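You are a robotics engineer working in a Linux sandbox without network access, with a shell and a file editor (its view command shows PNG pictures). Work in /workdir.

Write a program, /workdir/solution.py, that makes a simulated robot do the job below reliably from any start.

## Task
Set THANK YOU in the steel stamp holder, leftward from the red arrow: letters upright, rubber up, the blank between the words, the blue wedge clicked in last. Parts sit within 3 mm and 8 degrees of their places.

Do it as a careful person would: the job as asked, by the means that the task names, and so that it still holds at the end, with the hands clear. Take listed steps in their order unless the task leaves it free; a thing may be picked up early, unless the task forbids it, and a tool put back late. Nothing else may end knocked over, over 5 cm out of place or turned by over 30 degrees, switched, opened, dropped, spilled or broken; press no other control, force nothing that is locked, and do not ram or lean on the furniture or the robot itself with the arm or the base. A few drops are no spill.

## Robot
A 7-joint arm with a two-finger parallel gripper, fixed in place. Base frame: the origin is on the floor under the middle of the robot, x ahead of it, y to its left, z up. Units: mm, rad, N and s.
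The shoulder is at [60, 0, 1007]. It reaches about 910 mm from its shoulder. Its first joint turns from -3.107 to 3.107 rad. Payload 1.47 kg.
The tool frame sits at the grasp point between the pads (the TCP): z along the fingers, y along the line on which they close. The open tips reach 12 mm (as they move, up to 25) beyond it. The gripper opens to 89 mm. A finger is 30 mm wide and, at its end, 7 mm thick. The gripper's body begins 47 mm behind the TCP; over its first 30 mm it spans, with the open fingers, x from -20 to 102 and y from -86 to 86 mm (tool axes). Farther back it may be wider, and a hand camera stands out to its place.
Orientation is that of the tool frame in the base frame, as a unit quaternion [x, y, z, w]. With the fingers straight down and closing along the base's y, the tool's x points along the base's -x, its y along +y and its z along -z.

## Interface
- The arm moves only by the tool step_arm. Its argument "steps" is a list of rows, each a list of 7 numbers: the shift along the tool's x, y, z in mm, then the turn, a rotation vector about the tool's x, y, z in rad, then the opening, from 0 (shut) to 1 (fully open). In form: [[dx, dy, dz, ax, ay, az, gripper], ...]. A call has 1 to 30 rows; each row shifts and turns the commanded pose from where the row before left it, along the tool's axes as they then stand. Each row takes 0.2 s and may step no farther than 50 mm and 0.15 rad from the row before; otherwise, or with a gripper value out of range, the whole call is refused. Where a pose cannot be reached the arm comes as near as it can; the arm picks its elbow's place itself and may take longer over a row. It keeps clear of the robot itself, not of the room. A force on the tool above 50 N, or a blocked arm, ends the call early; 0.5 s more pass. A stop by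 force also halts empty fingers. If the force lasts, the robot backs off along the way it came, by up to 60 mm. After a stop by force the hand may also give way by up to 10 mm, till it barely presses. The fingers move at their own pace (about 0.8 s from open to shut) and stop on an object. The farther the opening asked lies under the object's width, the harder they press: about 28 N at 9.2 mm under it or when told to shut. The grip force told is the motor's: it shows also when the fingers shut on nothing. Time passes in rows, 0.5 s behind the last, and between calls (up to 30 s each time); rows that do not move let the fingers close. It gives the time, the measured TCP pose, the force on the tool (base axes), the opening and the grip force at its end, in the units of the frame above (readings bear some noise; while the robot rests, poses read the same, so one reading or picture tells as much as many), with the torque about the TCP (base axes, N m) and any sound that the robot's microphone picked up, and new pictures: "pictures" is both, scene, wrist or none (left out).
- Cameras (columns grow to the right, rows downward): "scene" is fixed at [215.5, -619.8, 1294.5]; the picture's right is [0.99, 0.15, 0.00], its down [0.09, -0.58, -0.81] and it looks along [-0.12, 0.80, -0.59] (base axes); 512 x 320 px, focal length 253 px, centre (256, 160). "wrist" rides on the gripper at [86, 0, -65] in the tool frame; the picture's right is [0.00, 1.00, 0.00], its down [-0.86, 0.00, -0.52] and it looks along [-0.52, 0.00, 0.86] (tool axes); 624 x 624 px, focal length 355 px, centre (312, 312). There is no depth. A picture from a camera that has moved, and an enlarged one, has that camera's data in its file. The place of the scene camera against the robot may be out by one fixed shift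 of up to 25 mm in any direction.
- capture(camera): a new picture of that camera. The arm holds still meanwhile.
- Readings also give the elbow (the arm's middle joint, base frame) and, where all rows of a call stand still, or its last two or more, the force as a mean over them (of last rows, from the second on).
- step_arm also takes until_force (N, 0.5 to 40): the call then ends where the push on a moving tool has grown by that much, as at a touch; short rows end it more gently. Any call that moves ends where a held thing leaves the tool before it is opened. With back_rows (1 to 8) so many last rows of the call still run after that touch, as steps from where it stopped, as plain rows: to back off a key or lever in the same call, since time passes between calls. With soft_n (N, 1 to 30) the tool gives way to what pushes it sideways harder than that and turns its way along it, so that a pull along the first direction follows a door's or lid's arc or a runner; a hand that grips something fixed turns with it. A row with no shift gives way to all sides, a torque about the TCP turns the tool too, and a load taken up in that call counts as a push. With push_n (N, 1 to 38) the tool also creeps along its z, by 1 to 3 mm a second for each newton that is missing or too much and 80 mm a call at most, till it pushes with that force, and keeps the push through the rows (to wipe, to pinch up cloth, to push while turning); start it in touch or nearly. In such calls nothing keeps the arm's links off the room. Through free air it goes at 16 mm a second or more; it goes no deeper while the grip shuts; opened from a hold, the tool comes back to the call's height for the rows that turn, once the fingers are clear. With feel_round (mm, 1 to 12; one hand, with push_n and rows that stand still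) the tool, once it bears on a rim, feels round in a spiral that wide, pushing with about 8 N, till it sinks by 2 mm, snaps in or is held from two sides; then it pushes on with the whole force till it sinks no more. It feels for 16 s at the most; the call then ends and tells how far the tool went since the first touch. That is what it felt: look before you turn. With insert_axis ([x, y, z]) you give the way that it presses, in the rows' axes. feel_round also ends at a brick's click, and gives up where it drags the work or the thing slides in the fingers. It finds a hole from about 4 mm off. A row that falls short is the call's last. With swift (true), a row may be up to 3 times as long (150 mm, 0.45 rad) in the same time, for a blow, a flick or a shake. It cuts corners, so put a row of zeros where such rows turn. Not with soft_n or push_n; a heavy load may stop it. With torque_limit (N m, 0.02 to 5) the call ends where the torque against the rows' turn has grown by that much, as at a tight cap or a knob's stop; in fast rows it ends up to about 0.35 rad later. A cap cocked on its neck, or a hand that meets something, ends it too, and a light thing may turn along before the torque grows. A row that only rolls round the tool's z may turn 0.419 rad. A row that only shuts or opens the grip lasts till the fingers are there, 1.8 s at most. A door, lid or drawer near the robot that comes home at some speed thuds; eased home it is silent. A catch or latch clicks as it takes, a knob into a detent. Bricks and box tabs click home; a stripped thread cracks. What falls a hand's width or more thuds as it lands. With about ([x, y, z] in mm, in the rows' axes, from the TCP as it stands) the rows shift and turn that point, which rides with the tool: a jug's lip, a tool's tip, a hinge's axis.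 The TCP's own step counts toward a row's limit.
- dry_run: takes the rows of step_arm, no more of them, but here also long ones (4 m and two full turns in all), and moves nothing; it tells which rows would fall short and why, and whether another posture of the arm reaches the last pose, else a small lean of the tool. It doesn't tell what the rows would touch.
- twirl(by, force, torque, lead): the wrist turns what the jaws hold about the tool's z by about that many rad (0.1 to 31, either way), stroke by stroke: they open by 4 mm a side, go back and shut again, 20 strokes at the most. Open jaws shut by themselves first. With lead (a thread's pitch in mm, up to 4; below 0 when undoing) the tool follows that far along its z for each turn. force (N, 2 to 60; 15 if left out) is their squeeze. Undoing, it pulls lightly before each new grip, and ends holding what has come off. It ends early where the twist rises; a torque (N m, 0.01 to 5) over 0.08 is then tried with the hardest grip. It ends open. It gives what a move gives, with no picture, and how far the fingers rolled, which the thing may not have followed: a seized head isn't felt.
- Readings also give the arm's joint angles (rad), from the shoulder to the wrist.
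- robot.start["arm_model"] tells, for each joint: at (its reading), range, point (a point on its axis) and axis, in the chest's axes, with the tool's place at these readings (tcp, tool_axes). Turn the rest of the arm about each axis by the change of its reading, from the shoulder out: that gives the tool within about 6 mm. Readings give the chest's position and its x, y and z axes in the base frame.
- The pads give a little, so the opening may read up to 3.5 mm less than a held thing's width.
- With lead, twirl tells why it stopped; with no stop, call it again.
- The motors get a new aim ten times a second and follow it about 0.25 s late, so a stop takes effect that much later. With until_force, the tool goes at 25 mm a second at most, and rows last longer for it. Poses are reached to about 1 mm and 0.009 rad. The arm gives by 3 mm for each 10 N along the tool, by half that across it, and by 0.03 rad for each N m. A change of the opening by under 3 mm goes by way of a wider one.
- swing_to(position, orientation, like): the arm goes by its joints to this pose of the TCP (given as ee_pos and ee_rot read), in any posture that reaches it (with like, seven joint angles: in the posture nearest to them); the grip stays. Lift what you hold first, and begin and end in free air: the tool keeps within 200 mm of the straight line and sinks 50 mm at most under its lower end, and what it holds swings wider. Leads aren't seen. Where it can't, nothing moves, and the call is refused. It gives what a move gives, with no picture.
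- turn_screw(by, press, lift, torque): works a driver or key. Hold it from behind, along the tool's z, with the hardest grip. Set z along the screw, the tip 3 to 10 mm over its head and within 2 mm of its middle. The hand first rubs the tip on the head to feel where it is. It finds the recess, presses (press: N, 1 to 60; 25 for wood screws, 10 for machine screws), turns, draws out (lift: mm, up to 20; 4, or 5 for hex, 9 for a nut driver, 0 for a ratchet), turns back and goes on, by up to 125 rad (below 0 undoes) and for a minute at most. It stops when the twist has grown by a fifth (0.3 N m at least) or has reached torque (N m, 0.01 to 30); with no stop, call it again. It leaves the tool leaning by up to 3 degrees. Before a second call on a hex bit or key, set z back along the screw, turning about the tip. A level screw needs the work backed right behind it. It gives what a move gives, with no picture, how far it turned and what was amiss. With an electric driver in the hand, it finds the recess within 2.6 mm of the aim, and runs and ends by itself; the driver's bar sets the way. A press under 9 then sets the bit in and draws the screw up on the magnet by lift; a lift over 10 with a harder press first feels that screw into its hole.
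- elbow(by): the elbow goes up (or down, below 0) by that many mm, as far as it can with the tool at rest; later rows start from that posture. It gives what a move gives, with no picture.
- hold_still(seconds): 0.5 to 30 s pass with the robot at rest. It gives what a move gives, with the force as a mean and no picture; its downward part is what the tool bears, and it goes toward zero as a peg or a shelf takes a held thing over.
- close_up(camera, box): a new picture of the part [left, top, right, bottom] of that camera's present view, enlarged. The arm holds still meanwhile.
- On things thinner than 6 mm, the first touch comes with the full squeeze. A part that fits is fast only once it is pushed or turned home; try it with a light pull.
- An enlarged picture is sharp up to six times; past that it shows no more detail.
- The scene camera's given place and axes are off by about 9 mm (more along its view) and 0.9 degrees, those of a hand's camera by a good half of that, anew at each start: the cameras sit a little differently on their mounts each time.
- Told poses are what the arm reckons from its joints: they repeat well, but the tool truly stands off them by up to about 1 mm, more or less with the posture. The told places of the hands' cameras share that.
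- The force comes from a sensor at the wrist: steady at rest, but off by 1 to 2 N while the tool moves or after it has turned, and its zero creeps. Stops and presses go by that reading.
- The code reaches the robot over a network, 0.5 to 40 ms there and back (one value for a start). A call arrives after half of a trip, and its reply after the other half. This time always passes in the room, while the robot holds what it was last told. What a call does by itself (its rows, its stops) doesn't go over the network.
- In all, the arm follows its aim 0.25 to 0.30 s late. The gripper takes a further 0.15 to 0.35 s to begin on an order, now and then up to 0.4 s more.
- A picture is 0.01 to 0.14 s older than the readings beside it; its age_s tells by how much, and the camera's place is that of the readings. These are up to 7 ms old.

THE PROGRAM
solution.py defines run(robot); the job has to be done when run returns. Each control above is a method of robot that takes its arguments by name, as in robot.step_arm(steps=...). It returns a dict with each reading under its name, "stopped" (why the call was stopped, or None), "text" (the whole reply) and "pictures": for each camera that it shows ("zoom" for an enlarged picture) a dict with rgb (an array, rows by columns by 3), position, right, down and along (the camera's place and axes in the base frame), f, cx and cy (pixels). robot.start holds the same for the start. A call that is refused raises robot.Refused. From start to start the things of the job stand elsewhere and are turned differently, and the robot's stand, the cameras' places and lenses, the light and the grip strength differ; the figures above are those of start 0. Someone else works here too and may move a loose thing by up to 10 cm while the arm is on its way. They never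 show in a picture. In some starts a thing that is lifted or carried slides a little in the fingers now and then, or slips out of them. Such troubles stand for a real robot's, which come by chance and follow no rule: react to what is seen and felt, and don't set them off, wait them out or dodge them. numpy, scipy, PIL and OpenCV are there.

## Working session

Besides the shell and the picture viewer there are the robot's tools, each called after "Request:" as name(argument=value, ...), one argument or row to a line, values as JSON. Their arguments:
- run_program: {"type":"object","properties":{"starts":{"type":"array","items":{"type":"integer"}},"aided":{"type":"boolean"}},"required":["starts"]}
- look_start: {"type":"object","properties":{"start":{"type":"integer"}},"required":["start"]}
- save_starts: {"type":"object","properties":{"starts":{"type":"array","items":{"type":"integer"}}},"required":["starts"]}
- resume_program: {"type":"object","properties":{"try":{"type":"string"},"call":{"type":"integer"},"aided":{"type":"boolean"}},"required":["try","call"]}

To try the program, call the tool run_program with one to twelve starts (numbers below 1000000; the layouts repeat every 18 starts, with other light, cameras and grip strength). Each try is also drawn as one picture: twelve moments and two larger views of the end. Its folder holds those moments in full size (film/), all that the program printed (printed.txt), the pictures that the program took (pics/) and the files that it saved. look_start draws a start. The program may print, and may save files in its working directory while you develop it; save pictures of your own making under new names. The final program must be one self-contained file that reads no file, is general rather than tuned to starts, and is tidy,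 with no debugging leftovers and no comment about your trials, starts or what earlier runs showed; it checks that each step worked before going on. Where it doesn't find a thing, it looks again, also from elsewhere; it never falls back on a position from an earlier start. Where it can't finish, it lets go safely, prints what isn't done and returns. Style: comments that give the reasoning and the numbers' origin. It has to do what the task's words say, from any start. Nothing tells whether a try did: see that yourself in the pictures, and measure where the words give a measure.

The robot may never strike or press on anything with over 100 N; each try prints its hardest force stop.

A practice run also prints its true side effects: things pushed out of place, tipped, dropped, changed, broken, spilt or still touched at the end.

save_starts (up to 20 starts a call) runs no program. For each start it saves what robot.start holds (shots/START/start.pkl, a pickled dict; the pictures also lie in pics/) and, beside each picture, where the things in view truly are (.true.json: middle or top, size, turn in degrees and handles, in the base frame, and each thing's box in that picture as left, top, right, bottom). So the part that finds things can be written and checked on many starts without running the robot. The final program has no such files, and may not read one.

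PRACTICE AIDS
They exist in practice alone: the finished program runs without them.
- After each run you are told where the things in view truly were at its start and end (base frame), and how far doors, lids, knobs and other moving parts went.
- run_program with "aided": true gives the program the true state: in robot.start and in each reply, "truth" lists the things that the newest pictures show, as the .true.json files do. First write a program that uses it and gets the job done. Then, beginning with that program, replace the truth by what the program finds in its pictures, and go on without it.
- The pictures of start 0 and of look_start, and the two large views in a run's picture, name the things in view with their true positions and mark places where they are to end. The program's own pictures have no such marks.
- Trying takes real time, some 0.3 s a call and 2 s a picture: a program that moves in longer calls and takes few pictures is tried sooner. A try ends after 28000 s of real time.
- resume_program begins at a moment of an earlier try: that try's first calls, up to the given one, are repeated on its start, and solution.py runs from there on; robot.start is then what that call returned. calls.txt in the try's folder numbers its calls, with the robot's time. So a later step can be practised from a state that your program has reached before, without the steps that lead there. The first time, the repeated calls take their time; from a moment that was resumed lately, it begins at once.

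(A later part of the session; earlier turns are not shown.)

```bash
cd /workdir && wc -l src/*.py dev/*.py && cat src/10_base.py src/20_view.py src/30_label.py
```

```text
   238 src/10_base.py
    98 src/20_view.py
   123 src/30_label.py
   259 src/40_parts.py
   123 src/45_table.py
   134 src/50_plan.py
   118 src/60_arm.py
   394 src/70_job.py
    38 dev/base.py
     7 dev/cams.py
    59 dev/collect.py
    57 dev/debug.py
    21 dev/exp.py
    25 dev/geo.py
    46 dev/geo2.py
    69 dev/lib.py
     8 dev/m.py
    14 dev/mont.py
    13 dev/show.py
     7 dev/t1.py
    36 dev/t10.py
    22 dev/t2.py
    14 dev/t3.py
    15 dev/t4.py
    15 dev/t5.py
    19 dev/t6.py
    21 dev/t7.py
    20 dev/t8.py
     7 dev/t9.py
  2020 total
"""Set THANK YOU in the steel stamp holder and lock the row with the blue wedge.

The wrist camera finds the holder by its label and is calibrated on that label.  Parts are found in
pairs of close-ups: letters by their rubber faces, the blank, the wedge and fallen blocks as boxes
of known size.  Each part is looked at again just before it is taken.  One that lies, is hemmed in
or stands too far away is first stood on a free patch of the table.  It is then lowered into the
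slot, slid up to its neighbour and checked there.

Units: mm, rad, N.  Sizes of the things were measured in close-ups; the robot's are from its data
sheet where no other source is named.
"""
import copy
import itertools
from contextlib import suppress
from dataclasses import dataclass, replace
from functools import cached_property, lru_cache

import cv2
import numpy as np
from scipy.optimize import least_squares
from scipy.spatial.transform import Rotation

# ---------------------------------------------------------------------------------- the things
ROW = ["T", "H", "A", "N", "K", "blank", "Y", "O", "U", "wedge"]

# A part's axes: x along the row, y toward the letter's head, z toward the rubber.
LETTER_SIZE = np.array([18.0, 22.0, 34.0])      # 32 of wood, 1 of pink sheet, 1 of raised letter
SIZES = {"blank": np.array([18.0, 22.0, 32.0]), "wedge": np.array([14.0, 22.0, 36.0]),
         "holder": np.array([202.4, 58.0, 18.0]), "rack": np.array([250.0, 175.0, 14.0])}
COLOURS = {"blank": "wood", "wedge": "blue"}

# The holder's frame lies on the table under the slot's middle: x toward the red arrow, y away from
# the label.  A part with these very axes stands upright as the label is read.
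HOLDER_MIDDLE = np.array([0.0, -5.0, 9.0])
SLOT_END, SLOT_FLOOR, RIM = 89.4, 6.0, 18.0     # the slot is 178.8 by 22.8: play of 2.8 and 0.8
LABEL_Y = -22.9                                 # the label's middle line; it is 179 by 17

POCKET_FLOOR = 8.0


def arc(x, y, rx, ry, start, end):
    angles = np.radians(np.linspace(start, end, 17))
    return [(x + rx * np.cos(a), y + ry * np.sin(a)) for a in angles]


# Letters as strokes in a unit square, for the rubber faces and for the label's words.
STROKES = {
    "A": [[(0, 0), (.5, 1), (1, 0)], [(.2, .3), (.8, .3)]],
    "D": [[(0, 0), *arc(.4, .5, .6, .5, -90, 90), (0, 1), (0, 0)]],
    "E": [[(1, 1), (0, 1), (0, 0), (1, 0)], [(0, .5), (.8, .5)]],
    "F": [[(1, 1), (0, 1), (0, 0)], [(0, .5), (.8, .5)]],
    "G": [[*arc(.53, .5, .53, .5, 40, 325), (1, .45), (.6, .45)]],
    "H": [[(0, 0), (0, 1)], [(1, 0), (1, 1)], [(0, .5), (1, .5)]],
    "I": [[(.5, 0), (.5, 1)]],
    "K": [[(0, 0), (0, 1)], [(.95, 1), (0, .39)], [(.35, .6), (1, 0)]],
    "L": [[(0, 1), (0, 0), (1, 0)]],
    "N": [[(0, 0), (0, 1), (1, 0), (1, 1)]],
    "O": [arc(.5, .5, .52, .5, 0, 180), arc(.5, .5, .52, .5, 180, 360)],
    "R": [[(0, 0), (0, 1), *arc(.6, .73, .35, .27, 90, -90), (0, .46)], [(.55, .46), (1, 0)]],
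    "S": [arc(.5, .76, .46, .24, 20, 270) + arc(.5, .26, .5, .26, 90, -160)],
    "T": [[(0, 1), (1, 1)], [(.5, 1), (.5, 0)]],
    "U": [[(0, 1), *arc(.5, .3, .5, .3, 180, 360), (1, 1)]],
    "W": [[(0, 1), (.23, 0), (.5, 1), (.77, 0), (1, 1)]],
    "Y": [[(0, 1), (.5, .45), (1, 1)], [(.5, .45), (.5, 0)]],
}
STAMPS = "THANKYOUEFL"                          # the kit's letters; E, F and L are to be left alone

# ---------------------------------------------------------------------------------- the robot
SHOULDER = np.array([60.0, 0.0, 1007.0])
FULL_OPENING = 89.0
TIP = 25.2              # fingertips beyond the TCP at openings up to 45 (felt on the table)
EYE = np.array([86.0, 0.0, -65.0])              # the wrist camera in the tool frame, and its axes
EYE_AXES = np.array([[0.0, -0.856, -0.517], [1.0, 0.0, 0.0], [0.0, -0.517, 0.856]])
PICTURE = 624           # the wrist picture's side, px
UP = np.array([0.0, 0.0, 1.0])


class GiveUp(Exception):
    """The job cannot be finished."""


class Setback(Exception):
    """A step failed; the job goes on from a fresh look."""


# ---------------------------------------------------------------------------------- geometry
def wrap(angle):
    return (angle + np.pi) % (2 * np.pi) - np.pi


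def norm(v):
    return np.linalg.norm(v, axis=-1)


def turn(vector):
    return Rotation.from_rotvec(vector).as_matrix()


def turn_vector(matrix):
    return Rotation.from_matrix(matrix).as_rotvec()


def spin(angle):
    """Turn(s) about the vertical."""
    return turn(np.multiply.outer(angle, UP))


def bearing(v):
    return np.arctan2(v[..., 1], v[..., 0])


def level(angle):
    return np.array([np.cos(angle), np.sin(angle), 0.0])


def grid(*axes):
    """All combinations of the axes' values, one to a row."""
    return np.stack(np.meshgrid(*axes, indexing="ij"), -1).reshape(-1, len(axes)).astype(float)


def sheet(xs, ys, z=0.0):
    """A level sheet of points, laid out as a picture with a row for each y."""
    x, y = np.meshgrid(xs, ys)
    return np.stack([x, y, np.full(x.shape, z)], -1)


@dataclass(frozen=True, eq=False)
class Pose:
    """A place and axes (as columns); or a stack of them."""
    p: np.ndarray
    R: np.ndarray

    def __matmul__(self, other):
        return Pose(self.p + (self.R @ other.p[..., None])[..., 0], self.R @ other.R)

    def __getitem__(self, index):
        return Pose(self.p[index], self.R[index])

    def __call__(self, points):
        """Points of this frame in the outer frame; a stack gives one set for each pose."""
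        origin = self.p if self.p.ndim == 1 else self.p[:, None]
        return np.asarray(points, float) @ np.swapaxes(self.R, -1, -2) + origin

    @property
    def inverse(self):
        back = np.swapaxes(self.R, -1, -2)
        return Pose(-(back @ self.p[..., None])[..., 0], back)

    def shifted(self, by):
        return Pose(self.p + by, self.R)


def flat_pose(x):
    """Pose(s) from x, y, z and a turn about the vertical."""
    x = np.asarray(x, float)
    return Pose(x[..., :3], spin(x[..., 3]))


def hand_axes(heading, pitch=0.0):
    """Fingers down, the camera's side toward the heading; a pitch above 0 raises that side."""
    return spin(heading) @ np.diag([1.0, -1.0, -1.0]) @ turn(np.multiply.outer(pitch, [0, 1, 0]))


def heading_of(axes):
    return bearing(axes[..., 1]) + np.pi / 2


def twist_of(tool):
    """How far the camera's side is turned from facing away from the robot."""
    return wrap(heading_of(tool.R) - bearing(tool.p - SHOULDER))


def lean_of(tool):
    return np.arccos(np.clip(-tool.R[..., 2, 2], -1, 1))


def in_reach(tool):
    """Whether the arm gets there with something to spare.

    By the arm's model the wrist lies 247 behind the TCP and 76 off the tool's axis, and at most 649
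    from the shoulder.  The last joint ends where the camera's side faces the robot.
    """
    flange = tool.p - 247 * tool.R[..., 2] - SHOULDER
    along = (flange * tool.R[..., 2]).sum(-1)
    wrist = np.hypot(along, np.sqrt(norm(flange) ** 2 - along ** 2) - 76)
    return (wrist < 634) & (norm(flange[..., :2]) > 235) & (abs(twist_of(tool)) < 2.5)


def hand_boxes(opening, stroke=0.0):
    """The hand as boxes in the tool frame (middles, half sizes), from its outline in pictures.

    The boxes take in the room that each finger sweeps as it shuts by the stroke.
    """
    w = opening / 2
    tip = np.interp(opening, [0, 35, 45, 62, 89], [TIP, TIP, 24.1, 21.3, 12.6])
    # (half width, outer y, rear z, front z) of a finger's plate, back, knuckle and outer link
    finger = [(16, w + 7.5, tip - 40, tip), (9, w + 14.5, tip - 45, tip - 14),
              (16, w + 17, -50, tip - 34), (8, w + 32, -70, tip - 44), (8, w + 54, -80, tip - 58)]
    spans = [[(-x, x), sorted((side * (w - stroke), side * y)), (rear, front)]
             for x, y, rear, front in finger for side in (1, -1)]
    spans += [[(-30, 30), (-53, 53), (-100, -45)],      # body
              [(-40, 40), (-50, 50), (-290, -100)],     # wrist
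              [(-60, -30), (-20, 20), (-130, -76)],     # box on the hand's back
              [(72, 112), (-25, 25), (-110, -62)]]      # camera
    spans = np.array(spans, float)
    return spans.mean(2), (spans[..., 1] - spans[..., 0]) / 2


CORNERS = grid([-1, 1], [-1, 1], [-1, 1])


def climb(score, start, spread, rounds=14, crowd=120):
    """Maximise a score that rates many guesses at once (cross-entropy method)."""
    rng = np.random.default_rng(0)
    best = mean = np.array(start, float)
    spread = np.array(spread, float)
    shape = np.eye(len(mean))
    for _ in range(rounds):
        steps = rng.multivariate_normal(np.zeros(len(mean)), shape, crowd)
        guesses = np.vstack([mean + steps * spread, mean, best])
        values = score(guesses)
        best, top = guesses[values.argmax()], values.max()
        elite = steps[np.argsort(-values[:crowd])[:crowd // 8]]
        mean = mean + elite.mean(0) * spread
        shape = 0.25 * shape + 0.75 * elite.T @ elite / len(elite)
    return best, top


def correlation(samples, pattern):
    a = samples - samples.mean(-1, keepdims=True)
    b = pattern - pattern.mean(-1, keepdims=True)
    return (a / (norm(a)[..., None] + 1e-6)) @ (b / norm(b)[..., None]).T


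def blur(image, sigma):
    return cv2.GaussianBlur(image, (0, 0), sigma)


# ---------------------------------------------------------------------------------- pictures
class View:
    """A wrist picture.  `mount` is where the camera truly sits, seen from its told place."""

    def __init__(self, picture, tool, opening, mount, white=None):
        self.rgb = np.asarray(picture["rgb"], np.float32)
        self.f = float(picture["f"])
        self.middle = np.array([picture["cx"], picture["cy"]]) - 0.5
        axes = np.column_stack([picture[k] for k in ("right", "down", "along")])
        self.told = Pose(np.array(picture["position"], float), turn(turn_vector(axes)))
        self.eye = self.told @ mount
        self.tool, self.opening, self.white = tool, opening, white

    def pixels(self, points, eye=None):
        eye = self.eye if eye is None else eye
        local = (points - eye.p) @ eye.R
        return self.f * local[..., :2] / np.maximum(local[..., 2:], 1.0) + self.middle

    def point(self, pixels, z):
        """Where the pixels' rays meet the level z."""
        flat = (np.asarray(pixels, float) - self.middle) / self.f
        rays = np.concatenate([flat, np.ones_like(flat[..., :1])], -1) @ self.eye.R.T
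        return self.eye.p + rays * ((z - self.eye.p[2]) / np.minimum(rays[..., 2], -1e-3))[..., None]

    def scale(self, point):
        """Pixels to a mm there."""
        return self.f / max((point - self.eye.p) @ self.eye.R[:, 2], 1.0)

    def sample(self, image, points):
        return lookup(image, self.pixels(points))

    def outline(self, points):
        """Mask of the points' convex hull."""
        mask = np.zeros(self.rgb.shape[:2], np.uint8)
        pixels = np.clip(self.pixels(points), -2e4, 2e4)
        cv2.fillConvexPoly(mask, cv2.convexHull(np.round(pixels).astype(np.int32)), 1)
        return mask > 0

    @cached_property
    def open(self):
        """1 where the hand (grown by 1 mm) does not hide the room."""
        middles, halves = hand_boxes(self.opening)
        hidden = [self.outline(self.tool(m + CORNERS * (h + 1))) for m, h in zip(middles[:11], halves)]
        return 1 - np.any(hidden, 0).astype(np.float32)

    @cached_property
    def tint(self):
        """Log of red to green and of green to blue: free of exposure and shade, 0 on the table."""
        light = np.log(blur(self.rgb, 1.2) / self.white + 4).astype(np.float32)
        tint = light[..., :2] - light[..., 1:]
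        table = (norm(tint) < 0.08) & (self.rgb[..., 1] > 70)   # the lamps' mix changes along it
        return tint - np.median(tint[table], 0) if table.mean() > 0.05 else tint

    @cached_property
    def colours(self):
        """How surely, 0 to 1, each pixel shows a material.

        Measured tints: wood (0.13, 0.28), rack (0.25, 0.28), rubber (0.22 to 0.33, 0.1), red arrow
        (1, 0.15), wedge (-0.5, -0.6) or a quarter of that where its gloss mirrors the table.
        """
        a, b = self.tint[..., 0], self.tint[..., 1]
        yellowish, reddish = ramp(b - 1.5 * a, -0.03, 0.03), ramp(a - 1.4 * b, -0.03, 0.03)
        return {"plain": ramp(norm(self.tint), 0.13, 0.08),
                "wood": ramp(b, 0.11, 0.19) * yellowish,
                "rack": ramp(a, 0.13, 0.2) * (1 - yellowish) * (1 - reddish),
                "rubber": ramp(a, 0.08, 0.16) * ramp(a, 0.7, 0.55) * reddish,
                "blue": ramp(a + b, -0.12, -0.26)}

    @cached_property
    def smooth(self):
        """True away from lines and edges; grain and soft shadows stay under the limit."""
        light = np.log(self.rgb.mean(-1) + 6)
        return abs(blur(light, 1.0) - blur(light, 2.5)) < 0.035


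def ramp(x, zero, one):
    return np.clip((x - zero) / (one - zero), 0, 1)


def lookup(image, pixels):
    """The picture's values at any array of pixels; 0 outside it."""
    flat = pixels.reshape(-1, 2).astype(np.float32)
    padded = np.pad(flat, ((0, -len(flat) % 1024), (0, 0)))      # remap takes sides under 32767
    values = cv2.remap(image, padded.reshape(-1, 1024, 2), None, cv2.INTER_LINEAR)
    return values.reshape(-1, *image.shape[2:])[:len(flat)].reshape(pixels.shape[:-1] + image.shape[2:])


def stroke_distance(points, letter, corner, size):
    """How far points lie from the strokes of a letter drawn in the given box."""
    nearest = np.full(points.shape[:-1], np.inf)
    for stroke in STROKES[letter]:
        stroke = np.array(stroke) * size + corner
        for a, b in zip(stroke, stroke[1:]):
            share = np.clip((points - a) @ (b - a) / ((b - a) @ (b - a) + 1e-9), 0, 1)
            nearest = np.minimum(nearest, norm(points - a - share[..., None] * (b - a)))
    return nearest


# ---------------------------------------------------------------------------------- the holder
LABEL_SCALE = 6         # px to a mm in the label's pattern, which spans 180 by 15 mm
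LABEL_POINTS = sheet(np.arange(-540, 541) / LABEL_SCALE, LABEL_Y + np.arange(-45, 46) / LABEL_SCALE, RIM)
# Stretches of the label with marks that fix a place both along it and across it.
LABEL_PATCHES = [(-88.5, -75), (-75, -60), (-39, -22), (8, 21), (20, 35), (33, 50), (47, 61), (58, 72), (72, 88)]


@lru_cache(None)
def label_ink():
    """The label's print, 0 to 1, at LABEL_POINTS."""
    points = LABEL_POINTS[..., :2] - [0, LABEL_Y]
    x, y = points[..., 0], points[..., 1]
    # Depth inside the red arrow, the black arrow's head and its shaft.
    depths = [np.minimum(y + 6.05, 0.43 * (7.3 - y) - 0.9 * abs(x - 79.5)),
              np.minimum(-27.65 - x, 0.53 * (x + 35.85) - 0.85 * abs(y - 0.05)),
              np.minimum(1 - abs(y - 0.05), 23.05 - abs(x + 7))]
    lefts = [-87.35, -80.85, -76.65, -72.05, -66.85, 22.45, 26.65, 28.55, 33.35, 37.75,
             44.25, 48.55, 52.75, 56.85, 61.55, 66.15]
    widths = [6.0, 3.6, 4.0, 4.3, 3.6, 3.6, 1.1, 4.4, 4.2, 4.1, 3.6, 3.8, 4.1, 4.1, 3.9, 4.4]
    for letter, left, width in zip("WEDGEFIRSTLETTER", lefts, widths):
        foot, height = (-2.15, 4.5) if left < 0 else (-2.35, 4.75)
        depths.append(0.47 - stroke_distance(points, letter, (left + 0.45, foot + 0.4),
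                                             (width - 0.9, height - 0.8)))
    return np.clip(np.max(depths, 0) * LABEL_SCALE + 0.5, 0, 1).astype(np.float32)


def find_label(view, table_heights):
    """The holder's rough pose from one picture, or None: the label is tried around every red spot."""
    soft = blur(view.rgb, 1.5) + 12
    red = blur(np.log(soft[..., 0] / soft[..., 1:].max(-1)), 1.5)
    count, spots, stats, middles = cv2.connectedComponentsWithStats((red > np.median(red) + 0.4).astype(np.uint8))
    arrows = sorted((i for i in range(1, count) if stats[i, 4] > 5), key=lambda i: -red[spots == i].max())
    arrow = np.array([79.5, LABEL_Y - 1.6, RIM])
    dark = -np.log(view.rgb[..., 1] + 12)
    best, best_match = None, 0.72       # the label itself matches by over 0.85, clutter by under 0.6
    for pixel in middles[arrows[:12]]:
        scale = view.scale(view.point(pixel, np.median(table_heights) + RIM))
        image = blur(dark, max(1.2 * scale, 0.5))
        ink = blur(label_ink(), 1.4 * LABEL_SCALE)

        def holders(x):
            axes = spin(x[..., 3])
            return Pose(view.point(x[..., :2], x[..., 2] + RIM) - axes @ arrow, axes)

        def match(x, rows=slice(9, None, 12), columns=slice(12, -12, 9)):
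            points = holders(x)(LABEL_POINTS[rows, columns].reshape(-1, 3))
            return correlation(view.sample(image, points), ink[rows, columns].ravel())

        guesses = grid([pixel[0]], [pixel[1]], table_heights, np.radians(np.arange(0, 360, 1.0)))
        guess = guesses[match(guesses, slice(12, None, 33), slice(18, -12, 30)).argmax()]
        guess, value = climb(match, guess, [scale, scale, 6, 0.012])
        if value > best_match:
            best, best_match = holders(guess), value
        if best_match > 0.85:
            break
    return best


def label_marks(view, holder):
    """Pairs (point of the holder, its pixel) for the label's patches found within 2.5 mm."""
    pad = 15
    xs = np.arange(-540 - pad, 541 + pad) / LABEL_SCALE
    points = holder(sheet(xs, LABEL_Y + np.arange(-45 - pad, 46 + pad) / LABEL_SCALE, RIM))
    image, seen = -view.sample(view.rgb[..., 1], points), view.sample(view.open, points)
    ink = blur(label_ink(), 1.3)
    marks = []
    for left, right in LABEL_PATCHES:
        a, b = (round((x + 90) * LABEL_SCALE) for x in (left, right))
        if seen[pad:-pad, a + pad:b + pad].min() < 0.99:
            continue
        match = cv2.matchTemplate(image[:, a:b + 2 * pad], ink[:, a:b], cv2.TM_CCOEFF_NORMED)
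        _, top, _, (i, j) = cv2.minMaxLoc(match)
        if top > 0.7 and 0 < i < 2 * pad and 0 < j < 2 * pad:
            shift = np.array([i + vertex(match[j, i - 1:i + 2]) - pad, j + vertex(match[j - 1:j + 2, i]) - pad, 0])
            mark = np.array([(left + right) / 2, LABEL_Y, RIM])
            marks.append((mark, view.pixels(holder(mark + shift / LABEL_SCALE))))
    return marks


def vertex(three):
    """Where the parabola through three values peaks, counted from the middle one."""
    return 0.5 * (three[0] - three[2]) / (three[0] - 2 * three[1] + three[2] - 1e-9)


def mark_errors(view, marks, holder, eye):
    """How far, in mm on the label, the marks lie from where a camera there would see them."""
    points, pixels = (np.array(column) for column in zip(*marks))
    return ((view.pixels(holder(points), eye) - pixels) / view.scale(holder.p)).ravel()


def calibrate(sightings, holder):
    """The camera's mount, the holder's pose and the error left, from (view, marks) of many sides.

    Marks are good to 0.06 mm; the tool stands some 0.3 mm off each told pose in a way of its own;
    the mount is off by some 8 mm and 0.01 rad.
    """
    def mount_of(x):
        return Pose(x[4:7], turn(x[7:10]))

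    def errors(x):
        return np.concatenate([mark_errors(view, marks, flat_pose(x[:4]), view.told.shifted(slack) @ mount_of(x))
                               for (view, marks), slack in zip(sightings, x[10:].reshape(-1, 3))])

    start = np.r_[holder.p, bearing(holder.R[:, 0]), np.zeros(6 + 3 * len(sightings))]
    x = least_squares(lambda x: np.r_[errors(x) / 0.06, x[4:7] / 8, x[7:10] / 0.01, x[10:] / 0.3],
                      start, x_scale="jac").x
    return mount_of(x), flat_pose(x[:4]), max(errors(x).std(), x[10:].std())


def refit_holder(view, holder):
    """The holder's place and turn on the table from one calibrated picture, or None."""
    marks = label_marks(view, holder)
    if len(marks) < 3 or np.ptp([mark[0] for mark, _ in marks]) < 35:
        return None

    def pose(x):
        return flat_pose([x[0], x[1], holder.p[2], x[2]])

    fit = least_squares(lambda x: mark_errors(view, marks, pose(x), view.eye),
                        [*holder.p[:2], bearing(holder.R[:, 0])], x_scale="jac")
    return pose(fit.x) if abs(fit.fun).max() < 0.8 else None
```

```bash
cd /workdir && cat src/40_parts.py src/45_table.py
```

```text
# ---------------------------------------------------------------------------------- the parts
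@dataclass(frozen=True, eq=False)
class Thing:
    """A box on the table.  A wooden part that does not show its letter is named "block"."""
    name: str
    pose: Pose

    @property
    def size(self):
        return SIZES.get(self.name, LETTER_SIZE)

    def corners(self, grown=0.0):
        return self.pose(CORNERS * (self.size / 2 + grown))

    def gap(self, points):
        """How far the points lie outside the box, seen from above; below 0 inside it."""
        flat = np.array(points, float)
        flat[..., 2] = self.pose.p[2]
        beyond = abs(self.pose.inverse(flat)) - self.size / 2
        return np.delete(beyond, abs(self.pose.R[2]).argmax(), -1).max(-1)

    def twins(self):
        """Its poses that look the same."""
        signs = [(1, 1, 1)]
        if self.name in ("H", "N", "O", "block", "blank", "wedge"):
            signs += [(-1, -1, 1)]
        if self.name in ("blank", "wedge"):
            signs += [(1, -1, -1), (-1, 1, -1)]
        return [Pose(self.pose.p, self.pose.R * sign) for sign in signs]


FACE_POINTS = grid(np.linspace(-7.5, 7.5, 16), np.linspace(-9.5, 9.5, 20), [16.5])
RESTS = [np.eye(3), turn([0, np.pi / 2, 0]), turn([np.pi / 2, 0, 0])]      # standing, and lying two ways


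@lru_cache(None)
def rubber_patterns():
    """Each stamp's brightness at FACE_POINTS: dark strokes, 2.8 wide, mirrored in 10.4 by 14.4."""
    return np.array([np.tanh(stroke_distance(FACE_POINTS[:, :2], letter, (5.2, -7.2), (-10.4, 14.4)) - 1.4)
                     for letter in STAMPS])


def face_judge(view, letter=None):
    """A function that rates poses by how well the rubber face matches this letter, or each one."""
    image = blur(view.rgb[..., 0], 2.0)
    patterns = rubber_patterns()[STAMPS.index(letter)] if letter else rubber_patterns()
    return lambda poses: correlation(view.sample(image, poses(FACE_POINTS)), patterns)


NORMALS = np.vstack([np.eye(3), -np.eye(3)])
SIDE_POINTS = np.array([n + np.roll(grid([0], *[np.linspace(-0.8, 0.8, 5)] * 2), i, 1)
                        for i, n in enumerate(NORMALS)])
EDGE_SIDES = np.array([(i, j) for i, j in itertools.combinations(range(6), 2) if j != i + 3])
EDGE_POINTS = np.array([a + b + np.outer(np.linspace(-0.85, 0.85, 8), np.cross(a, b))
                        for a, b in NORMALS[EDGE_SIDES]])


def unhidden(view, others):
    """1 where neither the hand nor one of these parts shows."""
    seen = view.open.copy()
    for other in others:
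        seen[view.outline(other.corners(0.3))] = 0
    return seen


class BoxJudge:
    """Rates poses of a plain box by the colour that it covers and by the edges along its outline."""

    def __init__(self, view, name, near, seen, cover=-np.inf):
        """A letter is judged by its wood alone.  What lies below `cover` is sunk out of sight."""
        self.view, self.seen, self.cover, self.scale = view, seen, cover, view.scale(near)
        self.half = SIZES["wedge" if name == "wedge" else "blank"] / 2
        own = view.colours["blue" if name == "wedge" else "wood"]
        foreign = 1 - own - (0 if name == "wedge" else view.colours["rubber"])
        self.vote = blur((own - foreign) * self.seen, 1.2 * self.scale)
        shade = np.log(blur(view.rgb[..., 1], 0.35 * self.scale) + 6)
        self.look = np.dstack([shade, 3 * blur(view.tint, 0.35 * self.scale)])

    def facing(self, poses):
        """For each side, the cosine of the angle at which the camera sees it."""
        rays = poses.inverse(self.view.eye.p[None]) - NORMALS * self.half
        return np.maximum((rays * NORMALS).sum(-1) / norm(rays), 0)

    def area(self, poses):
        """The area in view that has the colour, less that which has not; and the whole of it."""
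        points = poses((SIDE_POINTS * self.half).reshape(-1, 3))
        sides = self.facing(poses) * np.tile(4 * self.half.prod() / self.half, 2)
        weights = np.repeat(sides / 25, 25, 1) * (points[..., 2] > self.cover)
        pixels = self.view.pixels(points)
        return (weights * lookup(self.vote, pixels)).sum(1), (weights * lookup(self.seen, pixels)).sum(1)

    def edges(self, poses):
        """The share of the edges in view along which the picture has a step."""
        points = poses((EDGE_POINTS * self.half).reshape(-1, 3)).reshape(-1, *EDGE_POINTS.shape)
        pixels = self.view.pixels(points)
        along = pixels[:, :, -1] - pixels[:, :, 0]
        across = (along[..., ::-1] * [1, -1] * (0.5 * self.scale / (norm(along) + 1e-6))[..., None])[:, :, None]
        seen = lookup(self.seen, pixels) * (points[..., 2] > self.cover)
        steps = (lookup(self.look, pixels + across) - lookup(self.look, pixels - across)) * seen[..., None]
        step = norm(steps.sum(2)) / (seen.sum(2) + 0.5)
        weights = norm(along) * seen.mean(2) * (self.facing(poses)[:, EDGE_SIDES].max(-1) > 0)
        return (weights * step / (step + 0.12)).sum(1) / (weights.sum(1) + 1e-6)

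    def __call__(self, poses):
        return self.area(poses)[0] / 600 + self.edges(poses)

    def agrees(self, pose):
        """True boxes fill over 0.75 of their area and show 0.45 of their edges; flat scraps do not."""
        good, whole = self.area(pose[None])
        return good[0] > 0.6 * whole[0] > 90 and self.edges(pose[None])[0] > 0.36


def part_judge(view, part, seen, cover=-np.inf):
    """A function that rates poses of a known part, and one that tells how much of it has its colour."""
    box = BoxJudge(view, part.name, part.pose.p, seen, cover)
    lettered = len(part.name) == 1
    wood = Pose(-1.0 * lettered * UP, np.eye(3))
    face = face_judge(view, part.name) if lettered else lambda poses: 0

    def fill(pose):
        good, whole = box.area((pose @ wood)[None])
        return (good[0] + 20) / (whole[0] + 20)     # a part out of sight gets the benefit of the doubt

    return lambda poses: box(poses @ wood) + 0.5 * face(poses), fill


def settle(judge, pose, shifts, turns, axes=np.eye(3)):
    """The best pose near this one, and its rating; it may shift along and turn about the axes."""
    spread = np.r_[shifts, turns]
    free = np.diag(spread)[spread > 0]

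    def poses(guesses):
        x = guesses @ free
        return Pose(pose.p + x[..., :3] @ axes.T, turn(x[..., 3:] @ axes.T) @ pose.R)

    # The slight pull toward the start only decides where the picture does not.
    best, rating = climb(lambda guesses: judge(poses(guesses)) - 0.001 * norm(guesses) ** 2,
                         np.zeros(len(free)), np.ones(len(free)), rounds=3 * len(free), crowd=28 * len(free))
    return poses(best), rating


def settle_pair(judges, pose, reach):
    """Settle in each of two pictures.  They agree to about 1 mm; at a wrong level by 3 or more."""
    (a, first), (b, second) = (settle(judge, pose, [reach, reach, 0], [0, 0, reach / 10]) for judge in judges)
    twist = turn_vector(b.R @ a.R.T)
    discord = norm(a.p - b.p) ** 2 + norm(10 * twist) ** 2
    return Pose((a.p + b.p) / 2, turn(twist / 2) @ a.R), (first + second) / 2 - 0.006 * discord


def flat_guesses(centre, axes, offsets, yaws):
    x = grid(offsets, offsets, [0], yaws)
    return Pose(centre + x[:, :3], spin(x[:, 3]) @ axes)


def read_letter(views, spot, supports):
    """The letter that stands within 3 mm of the spot on one of these levels, or None."""
    found = []
    for floor, _ in supports:
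        guesses = flat_guesses(np.r_[spot[:2], floor + LETTER_SIZE[2] / 2], np.eye(3),
                               np.arange(-3, 3.1, 1.0), np.radians(np.arange(0, 360, 10)))
        ratings = np.mean([face_judge(view)(guesses) for view in views], 0)
        found += [(ratings[:, i].max(), letter, guesses[ratings[:, i].argmax()]) for i, letter in enumerate(STAMPS)]
    fits = [(*settle_pair([face_judge(view, letter) for view in views], guess, 1.2), letter)
            for _, letter, guess in sorted(found, key=lambda f: -f[0])[:3]]
    pose, rating, letter = max(fits, key=lambda fit: fit[1])
    DEBUG("letter", spot, [(f[2], round(f[1], 3)) for f in fits])
    return Thing(letter, pose) if rating > 0.85 else None


def fit_box(views, spot, supports, name, others):
    """The wooden ("blank") or blue ("wedge") box within 9 mm of the spot, or None."""
    size, fits = SIZES[name], []
    for floor, cover in supports:
        judges = [BoxJudge(view, name, spot, unhidden(view, others), cover) for view in views]
        for rest in RESTS:
            guesses = flat_guesses(np.r_[spot[:2], floor + abs(rest[2]) @ size / 2], rest,
                                   np.arange(-9, 9.1, 2.25), np.radians(np.arange(0, 180, 10)))
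            guess = guesses[sum(judge.area(guesses)[0] for judge in judges).argmax()]
            # A standing box is nearly square from above, so the quarter turn is tried as well.
            for quarter in (0, np.pi / 2) if rest is RESTS[0] else (0,):
                fits.append((*settle_pair(judges, Pose(guess.p, spin(quarter) @ guess.R), 1.6), judges))
    fits.sort(key=lambda fit: -fit[1])
    pose, rating, judges = fits[0]

    def both(poses):
        return (judges[0](poses) + judges[1](poses)) / 2

    # A fallen box may lean on something; that is believed only if it fits clearly better.
    leaning, lean_rating = max((settle(both, fit[0], [2.5, 2.5, 4], [0.2] * 3) for fit in fits[:3]),
                               key=lambda fit: fit[1])
    DEBUG(name, spot, [round(f[1], 2) for f in fits], round(lean_rating, 2), leaning.R[2], leaning.p - pose.p, [np.r_[j.area(pose[None])[0] / j.area(pose[None])[1], j.edges(pose[None])] for j in judges])
    if lean_rating > rating + 0.12 and (abs(leaning.R[2]).max() < 0.99 or leaning.p[2] > pose.p[2] + 5):
        pose = leaning
    return Thing(name, pose) if all(judge.agrees(pose) for judge in judges) else None


def sort_out_wood(views, box, others):
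    """Tell the standing blank from a block that is down; the block's z is turned to its rubber."""
    pose = box.pose
    if abs(pose.R[2, 2]) < 0.8:
        def rubber_at(end):
            strip = pose(grid(np.linspace(-8, 8, 9), np.linspace(-10, 10, 11), [end * 16.5, end * 17.5]))
            strip = strip[strip[:, 2] > strip[:, 2].max() - 5]
            return sum(view.sample(view.tint[..., 0] - 0.45 * view.tint[..., 1], strip)
                       @ view.sample(unhidden(view, others), strip) for view in views)

        DEBUG("ends", rubber_at(1), rubber_at(-1))
        return Thing("block", pose if rubber_at(1) > rubber_at(-1) else Pose(pose.p, pose.R * [1, -1, -1]))
    # On its head a letter block differs from the blank by the black print on its sides.
    upward = Pose(pose.p, pose.R * ([1, 1, 1] if pose.R[2, 2] > 0 else [1, -1, -1]))
    for view, side in itertools.product(views, (1, -1)):
        points = upward(grid(np.linspace(-7, 7, 29), [11 * side], np.linspace(-6, 7, 14)))
        ray = view.eye.p - points[0]
        if side * upward.R[:, 1] @ ray > 0.15 * norm(ray) and view.sample(unhidden(view, others), points).min() > 0.9:
            shade = view.sample(blur(view.rgb[..., 0], 1.0), points).reshape(29, 14)
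            darkness = np.percentile(shade / np.minimum(shade[:2].mean(0), shade[-2:].mean(0)), 10)
            DEBUG("print", darkness)
            if darkness < 0.7:
                return Thing("block", Pose(upward.p, upward.R * [1, -1, -1]))
    return Thing("blank", upward)


def peaks(values, points, least):
    """The points of a sheet where the values, taken over about a part's width, peak; best first."""
    step = norm(points[0, 1] - points[0, 0])
    soft = blur(values.astype(np.float32), 4.5 / step)
    tops = (soft >= cv2.dilate(soft, disc(7 / step))) & (soft > least)
    return points[tops][np.argsort(-soft[tops])]


def disc(radius):
    return cv2.getStructuringElement(cv2.MORPH_ELLIPSE, (2 * round(radius) + 1,) * 2)


def find_parts(views, centre, radius, supports):
    """All parts around the centre in a pair of close-ups; `supports` gives the levels at a place."""
    span = np.arange(-radius - 15, radius + 15.1)
    ground = sheet(centre[0] + span, centre[1] + span, centre[2])
    parts = []

    def spots(colour, heights, least):
        """Places, not yet explained, where both pictures show the colour at one of these heights."""
        images = [view.colours[colour] * unhidden(view, parts) for view in views]
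        solid = [np.min([view.sample(image, ground + z * UP) for view, image in zip(views, images)], 0)
                 for z in heights]
        near = [p for p in peaks(np.max(solid, 0), ground, least) if norm(p - centre) < radius and supports(p)]
        return (p for p in near[:12] if all(part.gap(p) > 2 for part in parts))

    for spot in spots("rubber", (34, 41, 48), 0.5):
        parts += filter(None, [read_letter(views, spot, supports(spot))])
    for spot in spots("blue", (12, 25, 38), 0.55):
        parts += filter(None, [fit_box(views, spot, supports(spot), "wedge", parts)])
    for spot in spots("wood", (12, 25, 38), 0.6):
        box = fit_box(views, spot, supports(spot), "blank", parts)
        if box:
            parts.append(sort_out_wood(views, box, parts))
    return parts


# ---------------------------------------------------------------------------------- the table
class Table:
    """What is known of the table: a map made from wide pictures, and the things found on it."""
    STEP = 2.0

    def __init__(self, holder):
        self.holder, self.z = holder, holder.p[2]
        self.rack, self.room, self.parts = None, None, []
        span = np.arange(-720, 721, self.STEP)
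        self.ground = sheet(holder.p[0] + span, holder.p[1] + span, self.z)

    def chart(self, views):
        """Map the rack and the bare room, forget parts that are gone, and list spots worth a look."""
        def agreed(images, height):
            """The least that the images show at this height, where they look down by 40 degrees or more."""
            points, layers = self.ground + height * UP, []
            for view, image in zip(views, images):
                values = view.sample(np.dstack([image, view.open]).astype(np.float32), points)
                steep = norm(points - view.eye.p) < 1.55 * (view.eye.p[2] - self.z)
                layers.append(np.where(steep & (values[..., 1] > 0.99), values[..., 0], np.nan))
            return np.nan_to_num(np.fmin.reduce(layers))

        self.rack = self.find_rack(agreed([view.colours["rack"] for view in views], SIZES["rack"][2]))
        bare = agreed([view.colours["plain"] * view.smooth for view in views], 0) > 0.5
        self.room = self.STEP * cv2.distanceTransform(bare.astype(np.uint8), cv2.DIST_L2, 5)
        images = [self.small_things(view) for view in views]
        solid = np.max([agreed(images, height) for height in (12, 26, 40)], 0)
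        strength = blur(solid.astype(np.float32), 4.5 / self.STEP)
        self.parts = [part for part in self.parts if self.read(strength, part.pose.p) > 0.35]
        spots = [p for p in peaks(solid, self.ground, 0.35)
                 if 220 < norm((p - SHOULDER)[:2]) < 900 and all(part.gap(p) > 4 for part in self.parts)]
        return sorted(spots, key=lambda p: max(min(f.gap(p) for f in self.fixtures), 80) / 300 - self.read(strength, p))

    def read(self, layer, points):
        return lookup(layer, (points - self.ground[0, 0])[..., :2] / self.STEP)

    def small_things(self, view):
        """Where the picture has a part's colour; the floor and cardboard have it too, but are wider."""
        coloured = view.colours["plain"] * view.open < 0.5
        if self.rack:
            coloured &= ~view.outline(self.rack.corners(3))
        scale = view.f / (view.eye.p[2] - self.z)
        wide = cv2.dilate(cv2.erode(cv2.medianBlur(coloured.astype(np.uint8), 7), disc(35 * scale)), disc(39 * scale))
        return sum(view.colours[colour] for colour in ("wood", "rubber", "blue")) * (1 - wide * view.open)

    def find_rack(self, brown):
        half = SIZES["rack"] / 2
        vote = blur(brown.astype(np.float32), 1.5)
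        inside = grid(np.linspace(-0.9, 0.9, 12), np.linspace(-0.9, 0.9, 9), [0]) * half
        border = np.vstack([grid(np.linspace(-1, 1, 30), [-1, 1], [0]), grid([-1, 1], np.linspace(-1, 1, 20), [0])])

        def share(x, points):
            return self.read(vote, flat_pose(np.insert(x, 2, self.z, -1))(points)).mean(-1)

        def score(x):
            return 2 * share(x, inside) + share(x, border * (half - 3)) - share(x, border * (half + 3))

        middle = self.ground.reshape(-1, 3)[blur(vote, 50 / self.STEP).argmax()]
        guesses = grid(*(m + np.arange(-32, 33, 8) for m in middle[:2]), np.radians(np.arange(0, 180, 4)))
        x, rating = climb(score, guesses[score(guesses).argmax()], [5, 5, 0.04])
        DEBUG("rack", x, rating)
        return Thing("rack", flat_pose(np.insert(x, 2, self.z + half[2]))) if rating > 1.3 else None

    @property
    def fixtures(self):
        holder = Thing("holder", Pose(self.holder(HOLDER_MIDDLE), self.holder.R))
        return [holder, self.rack] if self.rack else [holder]

    def follow_holder(self, pose):
        """Note the holder's new pose; what stands in it has gone along."""
        change, box = pose @ self.holder.inverse, self.fixtures[0]
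        self.parts = [replace(part, pose=change @ part.pose) if box.gap(part.pose.p) < 0 else part
                      for part in self.parts]
        self.holder = pose

    def obstacles(self, part=None):
        return self.fixtures + [other for other in self.parts if other is not part]

    def supports(self, point):
        """The levels (of a part's foot, of what hides the foot) that are possible at this place."""
        levels, gaps = [], [fixture.gap(point) for fixture in self.fixtures]
        for fixture, gap, floor in zip(self.fixtures, gaps, (SLOT_FLOOR, POCKET_FLOOR)):
            if gap < 0:
                levels += [(floor, fixture.size[2]), (fixture.size[2], 0)]
        if min(gaps) > -5:
            levels.append((0, -5))
        return [(self.z + floor, self.z + cover) for floor, cover in levels]

    def free_patches(self, things):
        """Up to three bare places for a part, clear of these things, where the arm turns most freely."""
        points, room = self.ground[::10, ::10].reshape(-1, 3), self.room[::10, ::10].ravel()
        room = np.min([room, *(thing.gap(points) for thing in things)], 0)
        out = norm((points - SHOULDER)[:, :2])
        merit = np.minimum(room, 100) - 0.3 * abs(out - 500) - 0.1 * norm(points - self.holder.p)
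        merit[(room < 35) | (out < 330) | (out > 670)] = -np.inf
        patches = []
        while len(patches) < 3 and merit.max() > -np.inf:
            patches.append(points[merit.argmax()])
            merit[norm(points - patches[-1]) < 70] = -np.inf
        return patches

    def place(self, name):
        """A part at its place: the row is packed against the arrow's end, the wedge against the other."""
        size = SIZES.get(name, LETTER_SIZE)
        x = size[0] / 2 - SLOT_END if name == "wedge" else SLOT_END - size[0] * (ROW.index(name) + 0.5)
        return Thing(name, Pose(self.holder([x, 0, SLOT_FLOOR + size[2] / 2]), self.holder.R))

    def part(self, name):
        """The part of that name; of several, the nearest to its place."""
        place = self.place(name).pose.p if name in ROW else self.holder.p
        return min((part for part in self.parts if part.name == name),
                   key=lambda part: norm(part.pose.p - place), default=None)

    def is_set(self, name):
        """Whether the part was last seen within the task's 3 mm and 8 degrees of its place."""
        part = self.part(name)
        if not part or name not in ROW:
            return False
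        place = self.place(name).pose
        return norm(part.pose.p - place.p) < 3 and any(
            norm(turn_vector(place.R.T @ pose.R)) < np.radians(8) for pose in part.twins())
```

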